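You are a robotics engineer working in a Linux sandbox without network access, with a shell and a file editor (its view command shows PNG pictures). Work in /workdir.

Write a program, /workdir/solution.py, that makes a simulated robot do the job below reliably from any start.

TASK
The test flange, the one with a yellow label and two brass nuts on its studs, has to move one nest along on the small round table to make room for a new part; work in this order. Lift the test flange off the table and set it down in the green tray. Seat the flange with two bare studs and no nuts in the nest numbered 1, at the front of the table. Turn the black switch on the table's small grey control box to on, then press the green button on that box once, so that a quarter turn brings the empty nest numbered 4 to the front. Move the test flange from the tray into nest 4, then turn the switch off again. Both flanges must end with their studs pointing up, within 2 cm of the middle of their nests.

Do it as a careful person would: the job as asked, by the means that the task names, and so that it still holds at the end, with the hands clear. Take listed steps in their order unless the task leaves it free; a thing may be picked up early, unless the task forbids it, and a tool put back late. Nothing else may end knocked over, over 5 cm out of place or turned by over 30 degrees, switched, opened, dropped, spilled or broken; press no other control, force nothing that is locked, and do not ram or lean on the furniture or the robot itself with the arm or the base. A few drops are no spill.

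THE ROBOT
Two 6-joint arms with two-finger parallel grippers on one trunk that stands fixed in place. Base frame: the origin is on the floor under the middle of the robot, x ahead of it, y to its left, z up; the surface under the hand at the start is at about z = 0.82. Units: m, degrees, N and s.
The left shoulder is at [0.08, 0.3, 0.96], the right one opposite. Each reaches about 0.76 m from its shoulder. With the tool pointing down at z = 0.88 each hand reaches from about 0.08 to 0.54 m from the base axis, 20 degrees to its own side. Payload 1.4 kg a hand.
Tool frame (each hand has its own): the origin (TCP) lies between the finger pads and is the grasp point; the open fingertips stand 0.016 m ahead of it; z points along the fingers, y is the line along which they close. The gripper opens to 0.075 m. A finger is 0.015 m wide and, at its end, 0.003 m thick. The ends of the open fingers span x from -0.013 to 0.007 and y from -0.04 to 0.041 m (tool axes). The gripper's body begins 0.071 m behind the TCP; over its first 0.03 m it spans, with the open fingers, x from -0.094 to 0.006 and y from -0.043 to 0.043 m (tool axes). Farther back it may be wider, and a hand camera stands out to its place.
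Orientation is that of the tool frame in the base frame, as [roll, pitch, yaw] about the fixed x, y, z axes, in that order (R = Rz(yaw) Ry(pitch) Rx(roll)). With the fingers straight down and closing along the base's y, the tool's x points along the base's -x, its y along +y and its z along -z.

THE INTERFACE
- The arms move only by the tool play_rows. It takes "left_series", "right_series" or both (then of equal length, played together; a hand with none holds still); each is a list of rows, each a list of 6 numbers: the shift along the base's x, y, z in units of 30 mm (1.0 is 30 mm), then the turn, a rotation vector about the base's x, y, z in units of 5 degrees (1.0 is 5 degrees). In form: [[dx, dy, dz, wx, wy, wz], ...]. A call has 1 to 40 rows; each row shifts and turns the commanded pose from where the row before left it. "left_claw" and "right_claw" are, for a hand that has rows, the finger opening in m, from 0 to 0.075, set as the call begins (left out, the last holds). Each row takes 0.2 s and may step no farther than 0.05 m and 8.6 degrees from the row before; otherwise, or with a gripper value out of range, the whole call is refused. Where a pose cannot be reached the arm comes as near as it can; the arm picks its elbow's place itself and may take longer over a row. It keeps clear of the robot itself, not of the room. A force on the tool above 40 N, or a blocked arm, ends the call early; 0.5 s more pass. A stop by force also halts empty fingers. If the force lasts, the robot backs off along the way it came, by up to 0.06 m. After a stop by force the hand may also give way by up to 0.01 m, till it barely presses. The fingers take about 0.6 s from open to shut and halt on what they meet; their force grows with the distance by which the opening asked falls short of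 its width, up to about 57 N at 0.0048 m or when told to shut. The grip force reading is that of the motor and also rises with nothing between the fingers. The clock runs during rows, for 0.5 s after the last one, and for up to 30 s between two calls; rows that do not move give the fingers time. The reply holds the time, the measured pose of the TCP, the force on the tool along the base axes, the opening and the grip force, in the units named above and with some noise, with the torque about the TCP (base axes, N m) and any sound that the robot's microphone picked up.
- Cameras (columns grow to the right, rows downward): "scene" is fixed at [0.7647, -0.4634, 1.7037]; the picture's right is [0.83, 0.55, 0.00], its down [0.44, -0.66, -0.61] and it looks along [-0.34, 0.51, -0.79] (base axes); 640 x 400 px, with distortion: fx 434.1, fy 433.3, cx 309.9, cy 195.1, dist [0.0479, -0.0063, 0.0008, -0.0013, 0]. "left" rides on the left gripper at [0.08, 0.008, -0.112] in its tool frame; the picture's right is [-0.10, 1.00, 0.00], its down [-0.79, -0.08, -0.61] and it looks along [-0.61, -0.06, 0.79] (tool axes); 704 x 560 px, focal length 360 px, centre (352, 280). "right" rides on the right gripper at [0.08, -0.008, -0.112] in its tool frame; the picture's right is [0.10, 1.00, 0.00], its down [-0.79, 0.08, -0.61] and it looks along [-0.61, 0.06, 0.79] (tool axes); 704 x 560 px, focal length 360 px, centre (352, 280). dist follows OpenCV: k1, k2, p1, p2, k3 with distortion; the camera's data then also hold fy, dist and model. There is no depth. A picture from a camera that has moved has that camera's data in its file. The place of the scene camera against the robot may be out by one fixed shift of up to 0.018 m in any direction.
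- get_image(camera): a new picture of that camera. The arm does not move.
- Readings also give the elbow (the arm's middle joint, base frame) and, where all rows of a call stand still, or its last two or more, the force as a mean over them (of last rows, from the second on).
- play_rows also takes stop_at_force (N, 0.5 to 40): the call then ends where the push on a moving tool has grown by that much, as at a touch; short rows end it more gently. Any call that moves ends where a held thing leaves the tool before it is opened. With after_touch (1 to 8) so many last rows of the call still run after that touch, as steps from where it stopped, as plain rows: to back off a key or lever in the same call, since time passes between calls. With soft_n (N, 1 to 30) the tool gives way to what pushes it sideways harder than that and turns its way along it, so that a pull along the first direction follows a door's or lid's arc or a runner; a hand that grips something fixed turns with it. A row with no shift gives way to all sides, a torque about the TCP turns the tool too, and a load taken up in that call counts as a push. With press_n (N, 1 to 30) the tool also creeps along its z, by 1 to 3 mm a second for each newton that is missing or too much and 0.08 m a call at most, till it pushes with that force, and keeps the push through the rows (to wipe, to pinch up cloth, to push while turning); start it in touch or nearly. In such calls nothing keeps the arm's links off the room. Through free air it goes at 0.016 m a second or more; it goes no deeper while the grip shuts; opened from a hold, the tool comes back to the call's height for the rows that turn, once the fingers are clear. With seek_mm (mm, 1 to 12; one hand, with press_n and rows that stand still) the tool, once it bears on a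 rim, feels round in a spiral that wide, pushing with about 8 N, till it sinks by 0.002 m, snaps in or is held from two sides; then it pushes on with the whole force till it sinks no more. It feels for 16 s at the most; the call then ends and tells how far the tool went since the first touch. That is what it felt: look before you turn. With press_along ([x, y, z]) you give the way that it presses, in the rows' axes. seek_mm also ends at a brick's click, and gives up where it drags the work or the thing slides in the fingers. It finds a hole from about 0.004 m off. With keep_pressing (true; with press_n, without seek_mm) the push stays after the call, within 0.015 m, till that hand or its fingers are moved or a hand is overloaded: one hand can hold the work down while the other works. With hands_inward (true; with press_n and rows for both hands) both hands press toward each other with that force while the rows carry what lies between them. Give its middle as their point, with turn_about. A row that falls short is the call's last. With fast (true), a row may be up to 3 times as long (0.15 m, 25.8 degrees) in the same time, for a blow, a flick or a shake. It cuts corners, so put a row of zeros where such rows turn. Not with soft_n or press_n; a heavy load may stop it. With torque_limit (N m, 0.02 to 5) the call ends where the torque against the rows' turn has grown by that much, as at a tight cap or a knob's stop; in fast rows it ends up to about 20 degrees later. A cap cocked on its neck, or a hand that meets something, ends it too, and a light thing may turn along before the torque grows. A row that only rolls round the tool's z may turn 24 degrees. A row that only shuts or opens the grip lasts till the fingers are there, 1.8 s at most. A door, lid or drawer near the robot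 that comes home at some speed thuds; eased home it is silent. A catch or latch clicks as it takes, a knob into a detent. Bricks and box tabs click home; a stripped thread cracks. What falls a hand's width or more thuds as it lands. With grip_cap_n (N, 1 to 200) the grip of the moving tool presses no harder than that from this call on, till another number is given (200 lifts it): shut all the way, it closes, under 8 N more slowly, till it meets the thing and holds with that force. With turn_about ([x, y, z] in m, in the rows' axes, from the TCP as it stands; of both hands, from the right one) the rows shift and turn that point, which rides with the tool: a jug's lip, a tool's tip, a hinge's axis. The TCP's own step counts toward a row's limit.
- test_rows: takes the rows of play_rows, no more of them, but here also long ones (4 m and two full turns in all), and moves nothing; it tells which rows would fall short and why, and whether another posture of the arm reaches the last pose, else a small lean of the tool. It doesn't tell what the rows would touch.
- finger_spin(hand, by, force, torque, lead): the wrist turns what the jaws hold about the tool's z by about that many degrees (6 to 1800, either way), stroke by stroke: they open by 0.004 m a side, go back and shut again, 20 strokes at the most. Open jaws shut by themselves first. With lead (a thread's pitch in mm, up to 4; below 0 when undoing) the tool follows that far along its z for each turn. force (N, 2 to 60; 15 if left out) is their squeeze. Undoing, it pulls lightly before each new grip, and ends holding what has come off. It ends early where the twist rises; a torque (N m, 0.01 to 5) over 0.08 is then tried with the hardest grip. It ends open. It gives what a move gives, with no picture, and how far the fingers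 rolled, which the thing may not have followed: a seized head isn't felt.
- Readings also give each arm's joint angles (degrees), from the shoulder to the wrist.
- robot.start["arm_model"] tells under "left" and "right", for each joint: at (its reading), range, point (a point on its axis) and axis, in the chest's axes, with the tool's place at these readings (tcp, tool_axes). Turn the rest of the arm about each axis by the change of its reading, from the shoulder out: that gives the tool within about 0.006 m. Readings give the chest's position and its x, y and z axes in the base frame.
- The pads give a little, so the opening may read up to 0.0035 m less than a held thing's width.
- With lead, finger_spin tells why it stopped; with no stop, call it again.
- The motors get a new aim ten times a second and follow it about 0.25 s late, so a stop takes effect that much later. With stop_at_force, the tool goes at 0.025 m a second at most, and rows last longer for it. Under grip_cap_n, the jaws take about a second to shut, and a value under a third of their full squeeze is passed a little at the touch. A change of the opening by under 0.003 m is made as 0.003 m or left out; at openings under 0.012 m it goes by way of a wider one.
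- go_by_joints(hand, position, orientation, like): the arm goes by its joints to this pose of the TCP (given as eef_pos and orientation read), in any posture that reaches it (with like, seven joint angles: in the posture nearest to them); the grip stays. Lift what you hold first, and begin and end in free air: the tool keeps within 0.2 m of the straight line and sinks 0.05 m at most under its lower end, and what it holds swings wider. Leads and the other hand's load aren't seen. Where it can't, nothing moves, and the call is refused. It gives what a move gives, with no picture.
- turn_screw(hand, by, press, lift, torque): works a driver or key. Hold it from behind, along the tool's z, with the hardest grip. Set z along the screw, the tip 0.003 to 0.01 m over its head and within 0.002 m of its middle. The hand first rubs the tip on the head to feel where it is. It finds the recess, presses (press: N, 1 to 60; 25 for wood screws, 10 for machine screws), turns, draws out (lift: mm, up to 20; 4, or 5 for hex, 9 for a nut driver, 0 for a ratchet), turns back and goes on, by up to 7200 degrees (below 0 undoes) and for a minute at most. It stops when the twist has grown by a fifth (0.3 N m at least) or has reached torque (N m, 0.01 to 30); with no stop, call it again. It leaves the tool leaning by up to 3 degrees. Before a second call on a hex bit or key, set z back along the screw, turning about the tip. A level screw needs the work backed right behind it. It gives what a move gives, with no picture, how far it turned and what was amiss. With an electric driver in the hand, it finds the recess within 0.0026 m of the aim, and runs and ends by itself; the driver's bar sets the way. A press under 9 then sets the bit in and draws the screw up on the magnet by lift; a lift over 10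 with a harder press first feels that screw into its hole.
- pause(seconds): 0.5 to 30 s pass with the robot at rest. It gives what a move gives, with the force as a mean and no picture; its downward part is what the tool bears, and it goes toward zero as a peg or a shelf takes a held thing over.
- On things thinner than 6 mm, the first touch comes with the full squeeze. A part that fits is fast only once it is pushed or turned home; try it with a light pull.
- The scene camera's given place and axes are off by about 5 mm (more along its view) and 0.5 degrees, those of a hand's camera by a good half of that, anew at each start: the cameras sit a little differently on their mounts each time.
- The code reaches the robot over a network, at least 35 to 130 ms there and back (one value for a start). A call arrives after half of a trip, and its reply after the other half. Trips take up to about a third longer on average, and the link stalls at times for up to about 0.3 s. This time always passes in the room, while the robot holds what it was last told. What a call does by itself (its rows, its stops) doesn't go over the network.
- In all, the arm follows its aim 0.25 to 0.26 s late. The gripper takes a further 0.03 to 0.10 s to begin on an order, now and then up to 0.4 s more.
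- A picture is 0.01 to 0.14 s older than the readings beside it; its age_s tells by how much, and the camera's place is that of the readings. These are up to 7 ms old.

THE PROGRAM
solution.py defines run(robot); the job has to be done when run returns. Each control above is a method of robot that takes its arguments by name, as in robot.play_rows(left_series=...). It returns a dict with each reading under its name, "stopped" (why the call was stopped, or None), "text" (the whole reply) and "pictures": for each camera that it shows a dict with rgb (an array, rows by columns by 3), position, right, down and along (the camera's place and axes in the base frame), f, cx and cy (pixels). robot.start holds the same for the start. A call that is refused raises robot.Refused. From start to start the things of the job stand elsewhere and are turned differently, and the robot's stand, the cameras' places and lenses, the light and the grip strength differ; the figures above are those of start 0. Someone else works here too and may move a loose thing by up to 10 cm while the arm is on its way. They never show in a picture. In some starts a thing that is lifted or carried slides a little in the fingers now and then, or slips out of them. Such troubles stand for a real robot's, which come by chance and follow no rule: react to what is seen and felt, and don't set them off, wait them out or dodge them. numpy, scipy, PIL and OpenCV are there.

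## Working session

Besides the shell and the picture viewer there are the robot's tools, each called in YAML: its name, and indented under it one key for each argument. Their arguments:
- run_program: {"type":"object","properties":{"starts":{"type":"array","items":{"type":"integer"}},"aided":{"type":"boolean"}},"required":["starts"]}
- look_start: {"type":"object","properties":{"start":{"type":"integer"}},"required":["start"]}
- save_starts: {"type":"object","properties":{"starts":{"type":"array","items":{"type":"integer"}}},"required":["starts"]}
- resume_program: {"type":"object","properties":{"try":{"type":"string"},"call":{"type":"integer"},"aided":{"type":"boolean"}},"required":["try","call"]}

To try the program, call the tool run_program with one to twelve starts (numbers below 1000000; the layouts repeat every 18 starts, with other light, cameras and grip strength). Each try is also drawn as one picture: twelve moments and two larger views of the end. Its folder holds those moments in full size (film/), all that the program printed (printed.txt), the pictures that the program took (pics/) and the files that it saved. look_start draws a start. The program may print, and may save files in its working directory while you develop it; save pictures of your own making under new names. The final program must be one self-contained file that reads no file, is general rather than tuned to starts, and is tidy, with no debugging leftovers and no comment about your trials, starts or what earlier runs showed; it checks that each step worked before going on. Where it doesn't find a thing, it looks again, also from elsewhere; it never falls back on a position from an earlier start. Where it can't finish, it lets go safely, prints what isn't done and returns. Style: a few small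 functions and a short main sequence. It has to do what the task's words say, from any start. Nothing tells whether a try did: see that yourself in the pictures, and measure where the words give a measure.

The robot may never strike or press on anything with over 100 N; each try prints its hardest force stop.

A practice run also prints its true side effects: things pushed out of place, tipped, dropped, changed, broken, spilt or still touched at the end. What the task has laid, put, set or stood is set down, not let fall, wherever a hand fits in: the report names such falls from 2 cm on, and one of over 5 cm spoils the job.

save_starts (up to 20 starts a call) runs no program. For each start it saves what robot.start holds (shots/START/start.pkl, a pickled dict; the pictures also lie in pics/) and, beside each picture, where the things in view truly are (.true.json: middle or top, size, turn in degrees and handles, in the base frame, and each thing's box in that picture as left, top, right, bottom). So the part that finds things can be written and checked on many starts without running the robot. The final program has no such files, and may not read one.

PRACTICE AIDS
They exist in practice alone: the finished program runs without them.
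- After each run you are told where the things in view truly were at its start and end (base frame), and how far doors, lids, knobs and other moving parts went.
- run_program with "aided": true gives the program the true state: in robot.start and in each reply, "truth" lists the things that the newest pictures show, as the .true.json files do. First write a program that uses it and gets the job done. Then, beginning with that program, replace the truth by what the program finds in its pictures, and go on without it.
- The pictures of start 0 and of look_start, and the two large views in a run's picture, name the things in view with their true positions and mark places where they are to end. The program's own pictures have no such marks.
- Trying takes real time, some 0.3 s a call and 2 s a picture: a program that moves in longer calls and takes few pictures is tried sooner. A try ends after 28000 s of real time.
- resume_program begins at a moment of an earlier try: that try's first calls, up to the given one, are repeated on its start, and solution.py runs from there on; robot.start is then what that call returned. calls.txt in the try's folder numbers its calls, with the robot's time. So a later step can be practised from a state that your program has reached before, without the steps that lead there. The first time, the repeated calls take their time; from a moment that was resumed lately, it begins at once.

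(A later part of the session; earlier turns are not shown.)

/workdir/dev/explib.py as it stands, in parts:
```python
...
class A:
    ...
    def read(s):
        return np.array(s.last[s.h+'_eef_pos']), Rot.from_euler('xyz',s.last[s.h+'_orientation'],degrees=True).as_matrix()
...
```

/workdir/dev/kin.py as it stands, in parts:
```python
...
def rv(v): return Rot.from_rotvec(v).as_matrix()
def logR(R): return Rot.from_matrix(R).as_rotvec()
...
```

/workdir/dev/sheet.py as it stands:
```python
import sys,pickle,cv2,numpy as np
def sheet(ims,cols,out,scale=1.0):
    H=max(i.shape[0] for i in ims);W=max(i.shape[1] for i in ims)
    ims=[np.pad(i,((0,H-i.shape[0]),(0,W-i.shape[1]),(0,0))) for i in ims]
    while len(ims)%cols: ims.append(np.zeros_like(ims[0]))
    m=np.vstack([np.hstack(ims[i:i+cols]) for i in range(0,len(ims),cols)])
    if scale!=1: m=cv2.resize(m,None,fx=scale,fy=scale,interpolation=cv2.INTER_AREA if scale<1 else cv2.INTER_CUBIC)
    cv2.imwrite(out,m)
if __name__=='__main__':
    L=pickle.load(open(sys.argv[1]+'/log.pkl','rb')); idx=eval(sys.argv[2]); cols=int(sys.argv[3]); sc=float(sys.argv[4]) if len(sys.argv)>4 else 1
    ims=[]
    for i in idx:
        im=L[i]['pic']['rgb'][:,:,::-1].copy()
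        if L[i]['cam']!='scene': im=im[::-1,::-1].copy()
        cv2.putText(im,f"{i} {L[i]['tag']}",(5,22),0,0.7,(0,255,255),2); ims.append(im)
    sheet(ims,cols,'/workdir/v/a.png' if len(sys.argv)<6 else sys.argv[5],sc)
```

View /workdir/v/a.png

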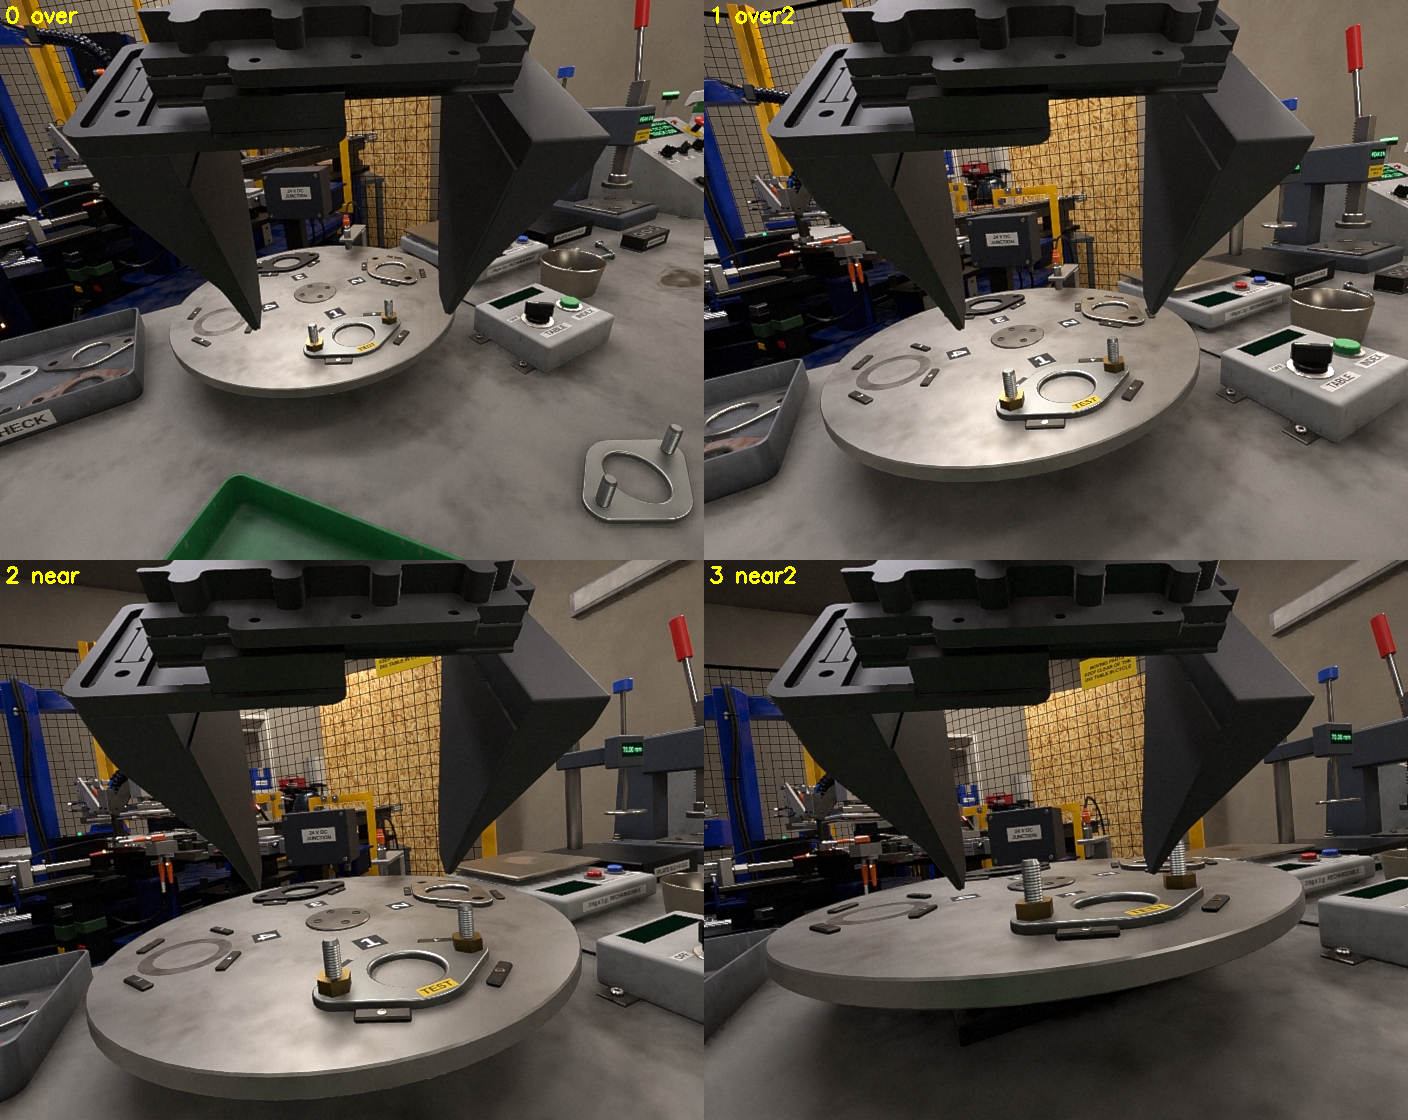

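View /workdir/v/b.png

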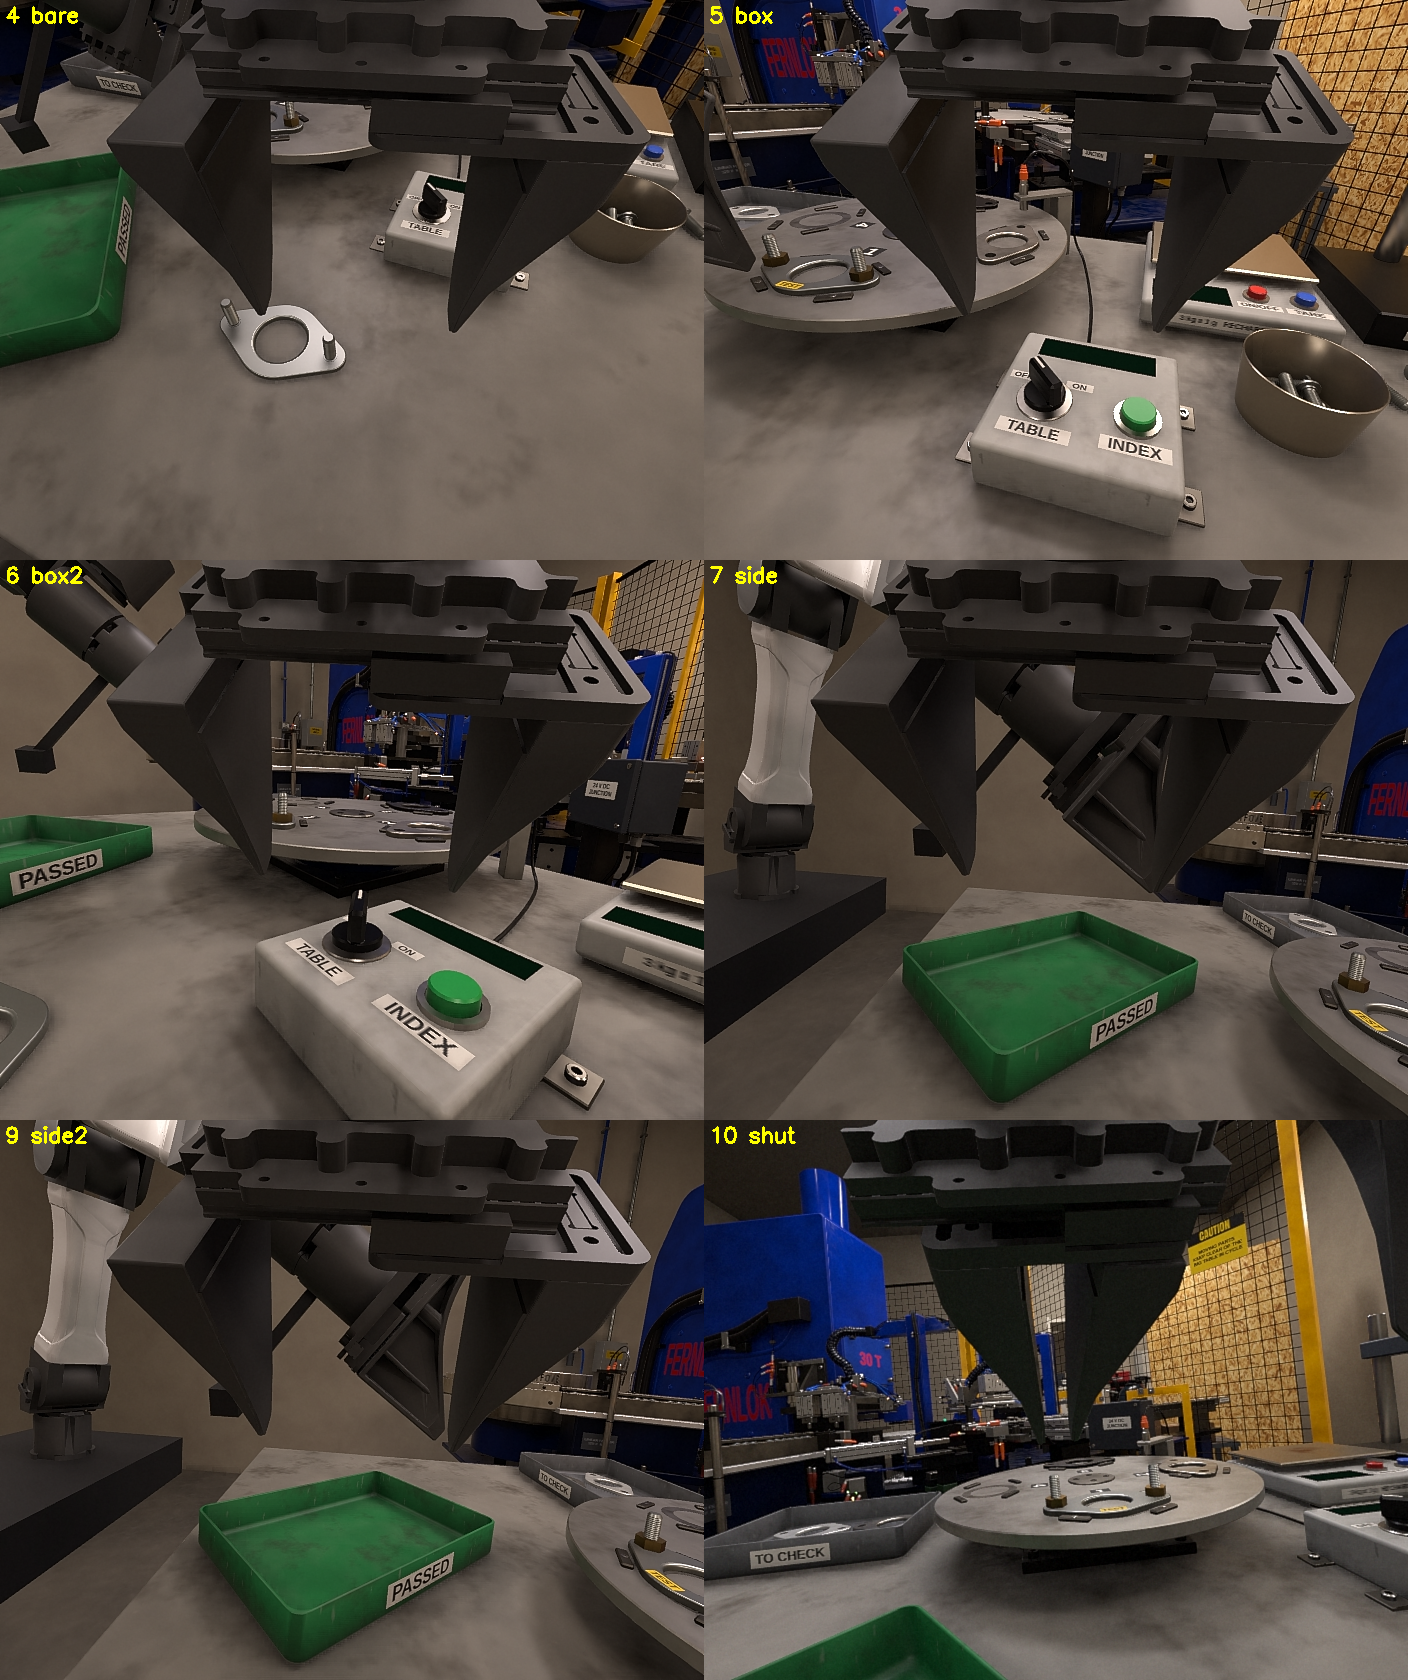

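```bash
cd /workdir/dev && cat > m1.py <<'EOF'
import pickle,cv2,numpy as np
from kin import *
from scipy.optimize import least_squares
L=pickle.load(open('../runs/003_start1/log.pkl','rb'))
for t in L[7]['truth']+L[0]['truth']:
    if 'round' in t['name'] or 'flange' in t['name']: print({k:v for k,v in t.items() if k!='box'})
im=L[1]['pic']['rgb'][::-1,::-1,::-1]
cv2.imwrite('../v/a.png',cv2.resize(im[280:490,100:704],None,fx=2.5,fy=2.5,interpolation=cv2.INTER_CUBIC))
print(L[1]['truth'][0])
EOF
python3 m1.py
```

```text
{'name': 'studded test flange', 'centre': [0.688, 0.03, 0.905], 'size': [0.118, 0.071, 0.034], 'yaw': -90.0, 'tilt': 0, 'foot_top_z': [0.888, 0.922]}
{'name': 'bare studded flange', 'centre': [0.465, -0.113, 0.837], 'size': [0.118, 0.071, 0.034], 'yaw': -90.0, 'tilt': 0, 'foot_top_z': [0.82, 0.854]}
{'name': 'round table nest one', 'top': [0.687, 0.025, 0.888], 'size': [0.128, 0.08], 'yaw': -90.0}
{'name': 'round table power switch', 'centre': [0.631, -0.198, 0.872], 'handles': [[0.631, -0.198, 0.878]], 'moves': 'turns', 'axis': [0.0, 0.0, -1.0], 'pivot': [0.631, -0.198, 0.86], 'now': 0.0, 'shut_open': [0.0, 90.0]}
{'name': 'round table index button', 'centre': [0.631, -0.259, 0.865], 'moves': 'slides', 'axis': [0.0, 0.0, -1.0], 'now': -0.0, 'shut_open': [0.0, 0.004]}
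{'name': 'round table nest four', 'top': [0.815, 0.153, 0.888], 'size': [0.128, 0.08], 'yaw': 180.0}
{'name': 'small round table', 'centre': [0.815, 0.025, 0.882], 'moves': 'turns', 'axis': [0.0, 0.0, 1.0], 'pivot': [0.815, 0.025, 0.88], 'now': -0.0, 'shut_open': [0.0, 360.0]}
{'name': 'steel flange', 'centre': [0.815, -0.1, 0.891], 'size': [0.118, 0.071, 0.006], 'yaw': 0.0, 'tilt': 0, 'foot_top_z': [0.888, 0.894]}
{'name': 'studded test flange', 'centre': [0.688, 0.03, 0.905], 'size': [0.118, 0.071, 0.034], 'yaw': -90.0, 'tilt': 0, 'foot_top_z': [0.888, 0.922]}
{'name': 'bare studded flange', 'centre': [0.465, -0.113, 0.837], 'size': [0.118, 0.071, 0.034], 'yaw': -90.0, 'tilt': 0, 'foot_top_z': [0.82, 0.854]}
{'name': 'round table nest one', 'top': [0.687, 0.025, 0.888], 'size': [0.128, 0.08], 'yaw': -90.0}
{'name': 'round table power switch', 'centre': [0.631, -0.198, 0.872], 'handles': [[0.631, -0.198, 0.878]], 'moves': 'turns', 'axis': [0.0, 0.0, -1.0], 'pivot': [0.631, -0.198, 0.86], 'now': 0.0, 'shut_open': [0.0, 90.0]}
{'name': 'round table index button', 'centre': [0.631, -0.259, 0.865], 'moves': 'slides', 'axis': [0.0, 0.0, -1.0], 'now': -0.0, 'shut_open': [0.0, 0.004]}
{'name': 'round table nest four', 'top': [0.815, 0.153, 0.888], 'size': [0.128, 0.08], 'yaw': 180.0}
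{'name': 'small round table', 'centre': [0.815, 0.025, 0.882], 'moves': 'turns', 'axis': [0.0, 0.0, 1.0], 'pivot': [0.815, 0.025, 0.88], 'now': -0.0, 'shut_open': [0.0, 360.0]}
{'name': 'steel flange', 'centre': [0.815, -0.1, 0.891], 'size': [0.118, 0.071, 0.006], 'yaw': 0.0, 'tilt': 0, 'foot_top_z': [0.888, 0.894]}
{'name': 'studded test flange', 'centre': [0.688, 0.03, 0.905], 'size': [0.118, 0.071, 0.034], 'yaw': -90.0, 'tilt': 0, 'foot_top_z': [0.888, 0.922]}
```

View /workdir/v/a.png

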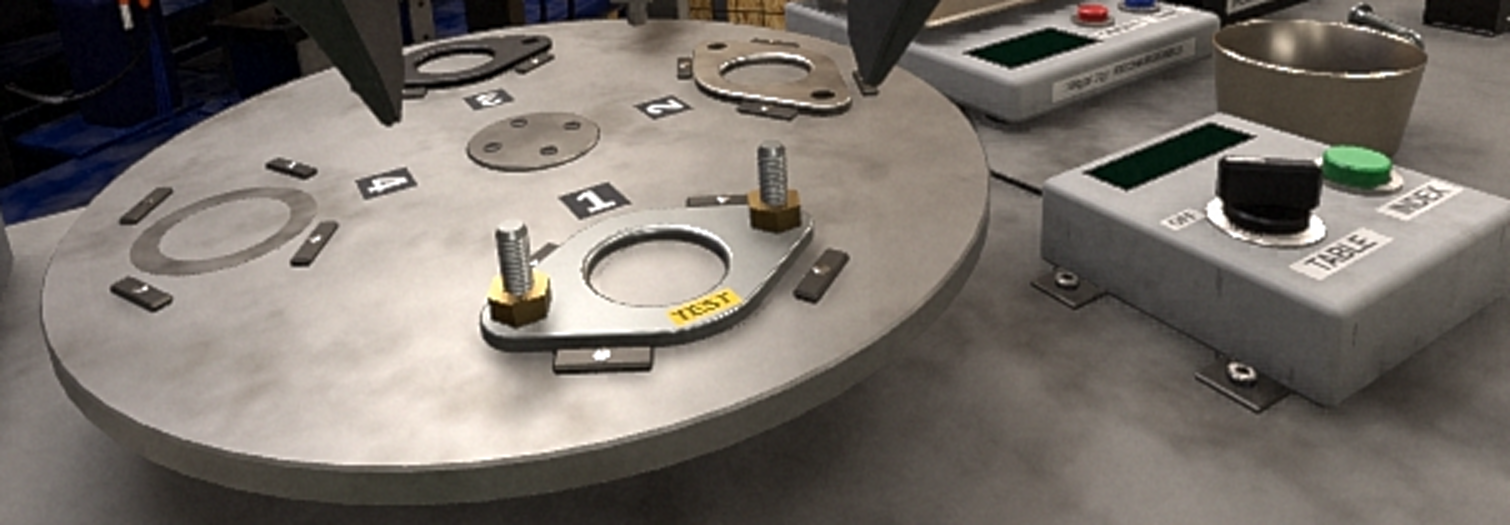

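```bash
cd /workdir/dev && cat > m1.py <<'EOF'
import pickle,cv2,numpy as np
from kin import *
from scipy.optimize import least_squares
L=pickle.load(open('../runs/003_start1/log.pkl','rb'))
pic=L[1]['pic']
def px(u,v): 
    x=(u+.5)/2.5-.5+100; y=(v+.5)/2.5-.5+280
    return [703-x,559-y]
pts=[((0.688,0.076,0.922),(511,226)),((0.688,-0.016,0.922),(772,146)),((0.815,0.025,0.889),(534,140)),((0.815,0.153,0.888),(224,229)),((0.631,-0.259,0.868),(1356,158)),((0.815,-0.1,0.894),(767,69)),((0.688,0.03,0.894),(656,263)),((0.631,-0.198,0.861),(1266,219))]
X=np.array([p[0] for p in pts]);U=np.array([px(*p[1]) for p in pts])
R0=np.array([pic['right'],pic['down'],pic['along']]).T; p0=pic['position']
def proj(x,X):
    R=rv(x[3:])@R0; c=(X-p0-x[:3])@R; return c[:,:2]/c[:,2:]*pic['f']+[pic['cx']-.5,pic['cy']-.5]
r=least_squares(lambda x:(proj(x,X)-U).ravel(),np.zeros(6)); print(r.x[:3]*1000,np.degrees(r.x[3:]),r.fun.round(1))
def rect(z,x0,x1,y0,y1,res):
    xs=np.arange(x1,x0,-res);ys=np.arange(y1,y0,-res);G=np.stack(np.meshgrid(xs,ys,indexing='ij'),-1).reshape(-1,2)
    uv=proj(r.x,np.c_[G,np.full(len(G),z)]).reshape(len(xs),len(ys),2).astype(np.float32)
    return cv2.remap(pic['rgb'],uv[...,0],uv[...,1],cv2.INTER_CUBIC)[:,:,::-1].copy()
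im=rect(0.888,0.615,1.015,-0.175,0.225,0.0004)
for k in range(0,1000,50):
    cv2.line(im,(k,0),(k,8),(0,255,0));cv2.line(im,(0,k),(8,k),(0,255,0))
cv2.circle(im,(500,500),int(0.19/0.0004),(0,0,255),1)
cv2.imwrite('../v/a.png',im)
EOF
python3 m1.py
```

```text
[-3.56066453 -6.14076529 -2.55464482] [ 1.02896289 -2.49729964  0.0248452 ] [ 0.2 -0.3 -0.   0.6  0.3 -0.5 -0.4  0.1 -0.5 -0.4  0.9  0.4 -0.5  0.1
  0.3  0. ]
```

View /workdir/v/a.png

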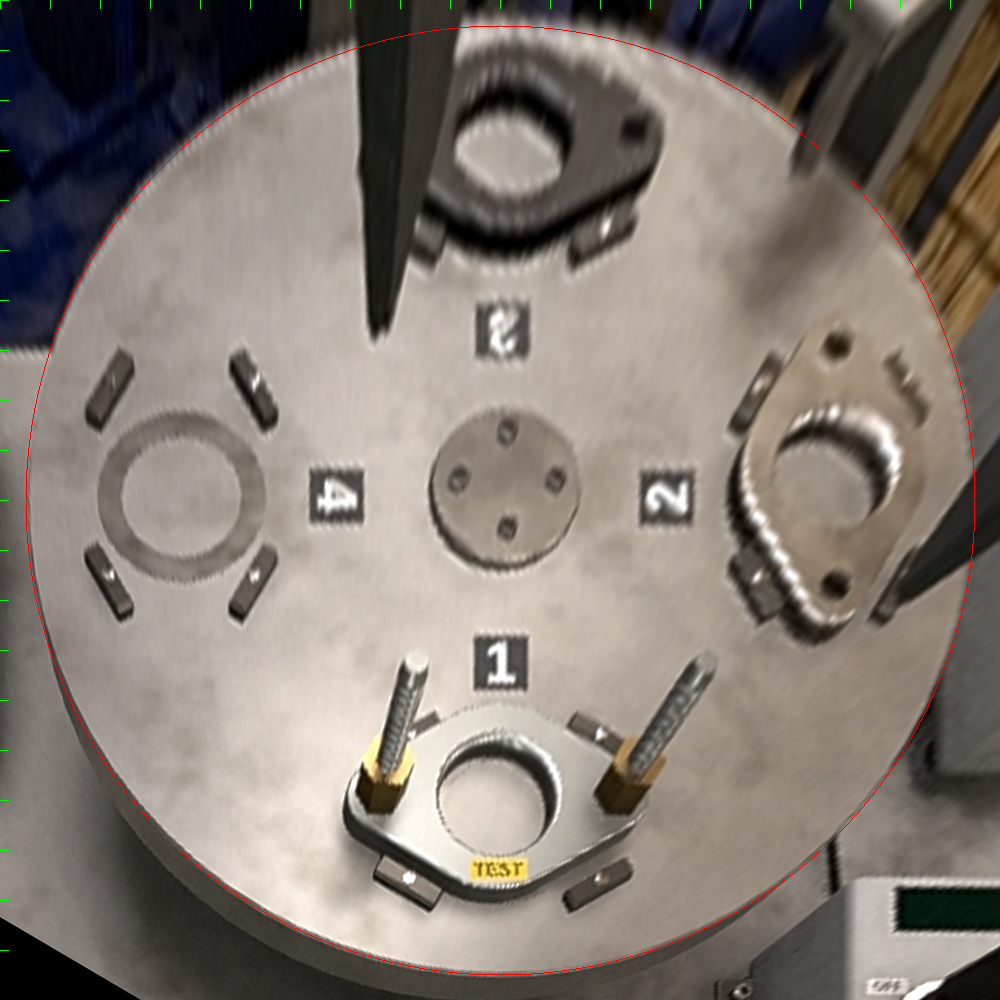

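```bash
cd /workdir/dev && cat > vis.py <<'EOF'
import cv2
BENCH, TABLE_TOP, BOX_TOP, TRAY_FLOOR = 0.82, 0.888, 0.86, 0.823

def pose(p=(0, 0, 0), R=np.eye(3)):
    T = np.eye(4); T[:3, :3] = R; T[:3, 3] = p
    return T
def flat(x, y, z, yaw=0.0):
    return pose((x, y, z), rv([0, 0, np.radians(yaw)]))
def carry(T, X):
    return np.asarray(X, float) @ T[:3, :3].T + T[:3, 3]
def yaw_of(T): return np.degrees(np.arctan2(T[1, 0], T[0, 0]))
def tilt_of(T): return np.degrees(np.arccos(np.clip(T[2, 2], -1, 1)))
inv = np.linalg.inv

# An edge is a row: point (3), direction (3), sign (1: darker on its left, 0: either)
def loop(xy, z, step, sign=1):
    xy = np.vstack([xy, xy[:1]])
    s = np.r_[0, np.cumsum(np.linalg.norm(np.diff(xy, axis=0), axis=1))]
    n = max(4, round(s[-1] / step))
    at = (np.arange(n) + 0.5) * s[-1] / n
    on = lambda a: np.c_[np.interp(a, s, xy[:, 0]), np.interp(a, s, xy[:, 1])]
    d = on(at + 1e-4) - on(at - 1e-4)
    return np.c_[on(at), np.full(n, z), d / np.linalg.norm(d, axis=1)[:, None], np.zeros(n), np.full(n, sign)]
def circle(x, y, r, n=72, first=0.0):
    a = first + np.arange(n) * 2 * np.pi / n
    return np.c_[x + r * np.cos(a), y + r * np.sin(a)]
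def hull(*parts):
    pts = np.vstack(parts)
    return pts[ConvexHull(pts).vertices]
def oblong(x, y, a, b, turn=0.0):
    c = np.array([[-a, -b], [a, -b], [a, b], [-a, b]]) / 2
    return carry(flat(x, y, 0, turn), np.c_[c, np.zeros(4)])[:, :2]
def moved(E, T):
    return np.c_[carry(T, E[:, :3]), E[:, 3:6] @ T[:3, :3].T, E[:, 6]]
def facing(E, eye):
    to = eye[:2] - E[:, :2]
    return (to[:, 0] * E[:, 4] - to[:, 1] * E[:, 3]) / np.linalg.norm(to, axis=1)
def post(x, y, r, z0, z1, eye, n, sign):
    v = np.array([x, y]) - eye[:2]
    side = np.array([v[1], -v[0]]) / np.linalg.norm(v) * r
    z = z0 + (np.arange(n) + 0.5) * (z1 - z0) / n
    return np.array([[x + k * side[0], y + k * side[1], h, 0, 0, k, sign] for k in (1, -1) for h in z])
def hidden_by_post(E, eye, x, y, r, z1):
    d = eye - E[:, :3]
    t = ((np.array([x, y]) - E[:, :2]) * d[:, :2]).sum(1) / (d[:, :2] ** 2).sum(1)
    near = E[:, :3] + t[:, None] * d
    return (t > 0) & (np.hypot(near[:, 0] - x, near[:, 1] - y) < r) & (near[:, 2] < z1 + 0.002)

STUD = 0.046
PLATE = hull(circle(0, 0, 0.0355), circle(STUD, 0, 0.013), circle(-STUD, 0, 0.013))
def flange_edges(eye, nuts):
    top, foot = loop(PLATE, 0.0055, 0.005, 0), loop(PLATE, 0.0, 0.005, 1)
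    rim, floor = loop(circle(0, 0, 0.024), 0.0058, 0.005, 0), loop(circle(0, 0, 0.024), 0.0, 0.005, -1)
    E = np.vstack([top[facing(top, eye) < 0], foot[facing(foot, eye) > 0], rim[facing(rim, eye) > 0], floor[facing(floor, eye) < -0.5]])
    parts = []
    for x in (STUD, -STUD):
        E = E[~hidden_by_post(E, eye, x, 0, 0.006, 0.034)]
        cap = loop(circle(x, 0, 0.0045), 0.034, 0.003, 0)
        parts += [post(x, 0, 0.005, 0.017 if nuts else 0.009, 0.033, eye, 6, 0), cap[facing(cap, eye) < -0.3]]
        if nuts:
            E = E[~hidden_by_post(E, eye, x, 0, 0.011, 0.014)]
            nut = loop(circle(x, 0, 0.0098, 6), 0.006, 0.0033, 1)
            parts += [nut[facing(nut, eye) > 0.2]]
    return np.vstack([E] + parts)

def table_edges(eye):
    nest = [loop(oblong(-0.066, 0, 0.022, 0.022), 0, 0.0055), loop(circle(-0.128, 0, 0.034), 0, 0.012)]
    for a in (1, -1):
        for b in (1, -1):
            nest.append(loop(oblong(-0.128 + a * 0.029, b * 0.038, 0.007, 0.028, a * b * 29), 0.001, 0.007))
    rim = loop(circle(0, 0, 0.19, 180), -0.0005, 0.012, 0)
    return np.vstack([moved(np.vstack(nest), flat(0, 0, 0, a)) for a in (0, 90, 180, 270)] + [rim, loop(circle(0, 0, 0.03), 0.001, 0.008)])

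class View:
    def __init__(self, pic, T=None, blind=None):
        self.T = pose(pic['position'], Rot.from_matrix(np.array([pic['right'], pic['down'], pic['along']]).T).as_matrix()) if T is None else T
        self.K = np.array([[pic['f'], 0, pic['cx'] - 0.5], [0, pic.get('fy', pic['f']), pic['cy'] - 0.5], [0, 0, 1]])
        rgb = np.ascontiguousarray(pic['rgb'], np.uint8)
        self.rgb = cv2.undistort(rgb, self.K, np.array(pic['dist'], float)) if 'dist' in pic else rgb
        shade = np.log(cv2.GaussianBlur(self.rgb.astype(np.float32), (0, 0), 0.8).min(2) + 20)
        self.gx, self.gy = cv2.Sobel(shade, -1, 1, 0, scale=0.125), cv2.Sobel(shade, -1, 0, 1, scale=0.125)
        self.free = np.zeros(shade.shape, np.uint8); self.free[3:-3, 3:-3] = 1
        for poly in blind or []:
            cv2.fillPoly(self.free, [np.int32(poly)], 0)
        self.gx *= self.free; self.gy *= self.free
    def project(self, X):
        c = (X - self.T[:3, 3]) @ self.T[:3, :3]
        return c[..., :2] / np.maximum(c[..., 2:], 0.01) * self.K.diagonal()[:2] + self.K[:2, 2]
    def lines(self, X, D):
        uv = self.project(X); d = self.project(X + 1e-4 * D) - uv
        d /= np.linalg.norm(d, axis=-1, keepdims=True) + 1e-12
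        return uv, np.stack([-d[..., 1], d[..., 0]], -1)
    def at(self, image, uv):
        uv = np.float32(uv)
        return cv2.remap(image, uv[..., 0].reshape(len(uv), -1), uv[..., 1].reshape(len(uv), -1), cv2.INTER_LINEAR).reshape(uv.shape[:-1])
    def eye(self, T): return carry(inv(T), self.T[:3, 3])

def nudge(T, d): return pose(T[:3, 3] + d[:3], rv(d[3:]) @ T[:3, :3])
def gap(A, B): return np.r_[A[:3, 3] - B[:3, 3], logR(A[:3, :3] @ B[:3, :3].T)]

def match(view, E, reach):
    uv, n = view.lines(E[:, :3], E[:, 3:6])
    s = np.arange(-2 * reach, 2 * reach + 0.01, 0.25 if reach < 3 else 0.5)
    pts = uv[:, None] + s[:, None] * n[:, None]
    gx, gy = view.at(view.gx, pts), view.at(view.gy, pts)
    g = gx * n[:, :1] + gy * n[:, 1:]
    g = np.where(E[:, 6:] == 0, np.abs(g), g * E[:, 6:])
    good = np.clip(g, 0, None) ** 2 / (gx ** 2 + gy ** 2 + 0.02 ** 2)
    good *= np.clip(g / (np.hypot(gx, gy) + 1e-6), 0, 1) ** 4
    peak = np.zeros(g.shape, bool); peak[:, 1:-1] = (g[:, 1:-1] >= g[:, :-2]) & (g[:, 1:-1] > g[:, 2:])
    merit = peak * good * np.exp(-0.5 * (s / reach) ** 2)
    k = np.argmax(merit * np.sqrt(np.abs(g)), 1); i = np.arange(len(E))
    return uv, n, s[k], merit[i, k], view.at(view.free, uv) > 0

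def refine(view, model, T, prior, sigma, reaches=(5, 4, 3, 2, 1.5, 1.2, 1, 1)):
    for reach in reaches:
        E = moved(model(view.eye(T)), T)
        uv, n, off, w, seen = match(view, E, reach)
        arm = E[:, :3] - T[:3, 3]
        G = np.stack([((view.project(E[:, :3] + 1e-5 * e) - uv) * n).sum(1) / 1e-5 for e in np.eye(3)], 1)
        J = np.c_[G, np.cross(arm, G)]
        d = np.zeros(6)
        for _ in range(4):
            W = seen * w / (1 + ((off - J @ d) / (0.6 * reach)) ** 2) / max(1.5, reach) ** 2
            H = J.T @ (J * W[:, None]) + np.diag(sigma ** -2.0)
            d = np.linalg.solve(H, J.T @ (W * off) - gap(T, prior) / sigma ** 2)
        T = nudge(T, d)
    return T, w[seen].sum() / max(1, seen.sum()), seen.mean(), np.sqrt(np.diag(inv(H)))
EOF
sed -i 's/^import cv2$/import cv2\nfrom scipy.spatial import ConvexHull/' vis.py
cat > dv.py <<'EOF'
import pickle,os
np.set_printoptions(suppress=True,linewidth=200)
from sheet import sheet
def draw(view,items,scale=2,crop=None,flip=True,margin=25):
    im=cv2.resize(view.rgb[:,:,::-1],None,fx=scale,fy=scale,interpolation=cv2.INTER_CUBIC); allp=[]
    for model,T in items:
        E=moved(model(view.eye(T)),T); uv,n,off,w,seen=match(view,E,1)
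        for u,nn,ww,s in zip(uv,n,w,seen):
            if not s: continue
            c=(u+.5)*scale-.5; t=np.array([nn[1],-nn[0]])*2.0
            cv2.line(im,tuple(np.int32((c-t)*16)),tuple(np.int32((c+t)*16)),(0,255,0) if ww>.4 else (0,0,255),1,cv2.LINE_AA,4); allp.append(c)
    if crop and allp:
        a=np.maximum(np.min(allp,0)-margin,0).astype(int); b=(np.max(allp,0)+margin).astype(int); im=im[a[1]:b[1],a[0]:b[0]]
    return im[::-1,::-1].copy() if flip else im
def show(T): return f"{(T[:3,3]*1000).round(1)} yaw {yaw_of(T):.1f} tilt {np.degrees(T[:2,2]).round(1)}"
def S(mm,z,tilt,yaw): return np.array([mm/1e3,mm/1e3,z/1e3,np.radians(tilt),np.radians(tilt),np.radians(yaw)])
test_edges=lambda e:flange_edges(e,True); bare_edges=lambda e:flange_edges(e,False)
EOF
cat > t1.py <<'EOF'
for f in ('kin.py','vis.py','dv.py'): exec(open(f).read())
L=pickle.load(open('../runs/003_start1/log.pkl','rb'))
ims=[]
v1=View(L[1]['pic']); C=inv(v1.T)@nudge(v1.T,np.r_[np.array([-3.56,-6.14,-2.55])/1e3,np.radians([1.03,-2.5,0.02])])
for i in (0,1,2,3,10):
    v=View(L[i]['pic']); v.T=v.T@C
    T0=flat(0.815,0.025,0.888); T,q,s,sd=refine(v,table_edges,T0,T0,S(20,20,3,3)); print(i,'table',show(T),round(q,2),round(s,2),sd.round(4))
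    F0=T@inv(T0)@flat(0.688,0.03,0.888,90); F,q,s,sd=refine(v,test_edges,F0,F0,S(20,20,3,10)); print('   fl',show(T0@inv(T)@F),round(q,2),round(s,2),sd.round(4))
    if i in(1,):ims.append(draw(v,[(table_edges,T)],3,True))
    if i in(2,):ims.append(draw(v,[(test_edges,F)],4,True))
sheet(ims,1,'../v/a.png')
EOF
python3 t1.py
```

```text
0 table [815.7  19.9 887.6] yaw -0.4 tilt [-0.3  0.1] 0.58 1.0 [0.0009 0.0004 0.0005 0.0024 0.0026 0.0043]
   fl [690.2  28.4 886.7] yaw 89.2 tilt [ 0.9 -0.1] 0.71 1.0 [0.0043 0.002  0.0033 0.0202 0.0183 0.0325]
1 table [817.9  23.8 887.4] yaw -0.2 tilt [-0.5 -0.1] 0.59 1.0 [0.0005 0.0002 0.0003 0.0018 0.0019 0.0036]
   fl [689.5  29.  887.5] yaw 88.8 tilt [0.6 0.4] 0.75 1.0 [0.0023 0.0011 0.0016 0.0138 0.0124 0.0234]
2 table [817.4  25.4 888. ] yaw -0.1 tilt [-0.6 -0.1] 0.59 1.0 [0.0004 0.0002 0.0002 0.0013 0.0014 0.0027]
   fl [689.8  28.6 887.8] yaw 89.5 tilt [0.2 0.1] 0.61 1.0 [0.0016 0.0009 0.0009 0.0092 0.0114 0.0174]
3 table [817.7  24.9 888.4] yaw -0.2 tilt [-0.7 -0. ] 0.46 1.0 [0.0005 0.0003 0.0002 0.0013 0.0012 0.004 ]
   fl [687.9  29.8 888.8] yaw 91.1 tilt [ 0.5 -0.3] 0.57 1.0 [0.0018 0.001  0.0005 0.0053 0.0084 0.0197]
10 table [819.4  23.  882.3] yaw 0.4 tilt [-0.1 -1.3] 0.56 1.0 [0.0009 0.0003 0.0003 0.0017 0.0016 0.0069]
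   fl [689.9  30.3 888.5] yaw 88.7 tilt [0.7 0.4] 0.6 1.0 [0.0039 0.0006 0.0011 0.0162 0.0117 0.0627]
```

View /workdir/v/a.png

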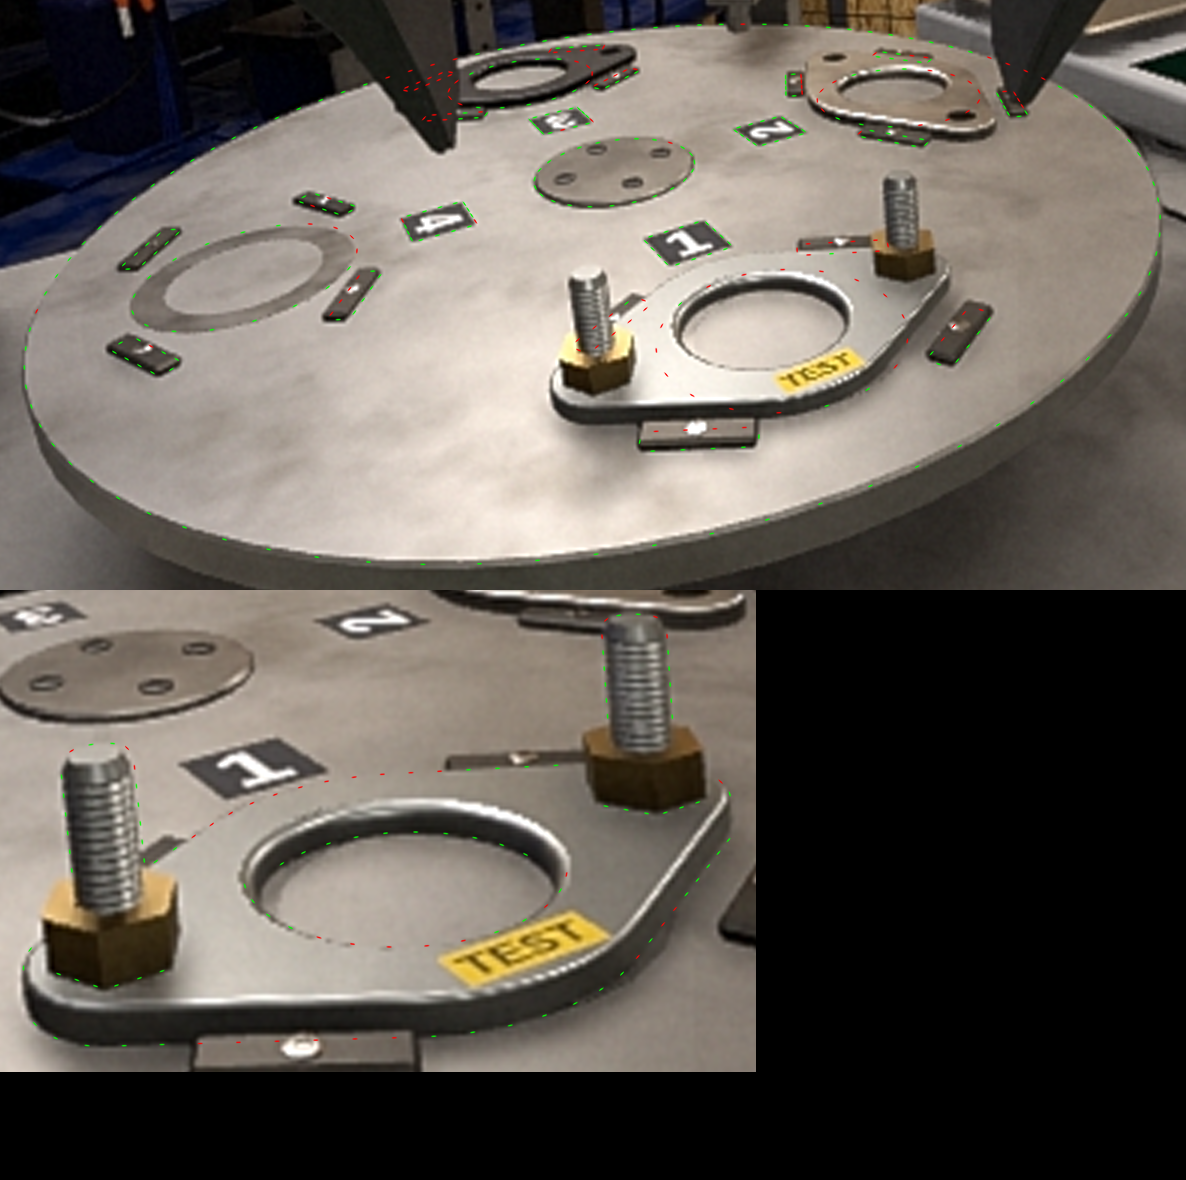

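```bash
cd /workdir/dev && cat > t2.py <<'EOF'
for f in ('kin.py','vis.py','dv.py'): exec(open(f).read())
from scipy.optimize import least_squares
L=pickle.load(open('../runs/003_start1/log.pkl','rb'))
v=View(L[1]['pic']); v.T=nudge(v.T,np.r_[np.array([-3.56,-6.14,-2.55])/1e3,np.radians([1.03,-2.5,0.02])])
T0=flat(0.815,0.025,0.888); T,q,s,sd=refine(v,table_edges,T0,T0,S(20,20,3,3)); v.T=T0@inv(T)@v.T
def rect(v,z,x0,x1,y0,y1,res):
    xs=np.arange(x1,x0,-res);ys=np.arange(y1,y0,-res);G=np.stack(np.meshgrid(xs,ys,indexing='ij'),-1)
    uv=v.project(np.dstack([G,np.full(G.shape[:2],z)])).astype(np.float32)
    im=cv2.remap(v.rgb,uv[...,0],uv[...,1],cv2.INTER_CUBIC)[:,:,::-1].copy()
    for k in range(0,im.shape[0],40): cv2.line(im,(0,k),(8,k),(0,255,0)); cv2.line(im,(k,0),(k,8),(0,255,0))
    return im
a=rect(v,0.86,0.591,0.711,-0.308,-0.148,0.00025)
v5=View(L[5]['pic'])
im=cv2.resize(v5.rgb[::-1,::-1,::-1][320:540,240:520],None,fx=3,fy=3,interpolation=cv2.INTER_CUBIC)
v6=View(L[6]['pic'])
im2=cv2.resize(v6.rgb[::-1,::-1,::-1][320:540,240:520],None,fx=3,fy=3,interpolation=cv2.INTER_CUBIC)
sheet([a,im,im2],2,'../v/a.png')
ims=[]
for h in ('left','right'):
  for i in range(0,18,2):
    im=cv2.imread(f'../shots/{i}/pics/000_{h}.png')[200:280,220:480]; ims.append(im)
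sheet(ims,3,'../v/b.png',1.5)
EOF
python3 t2.py
```

```text
(no output)
```

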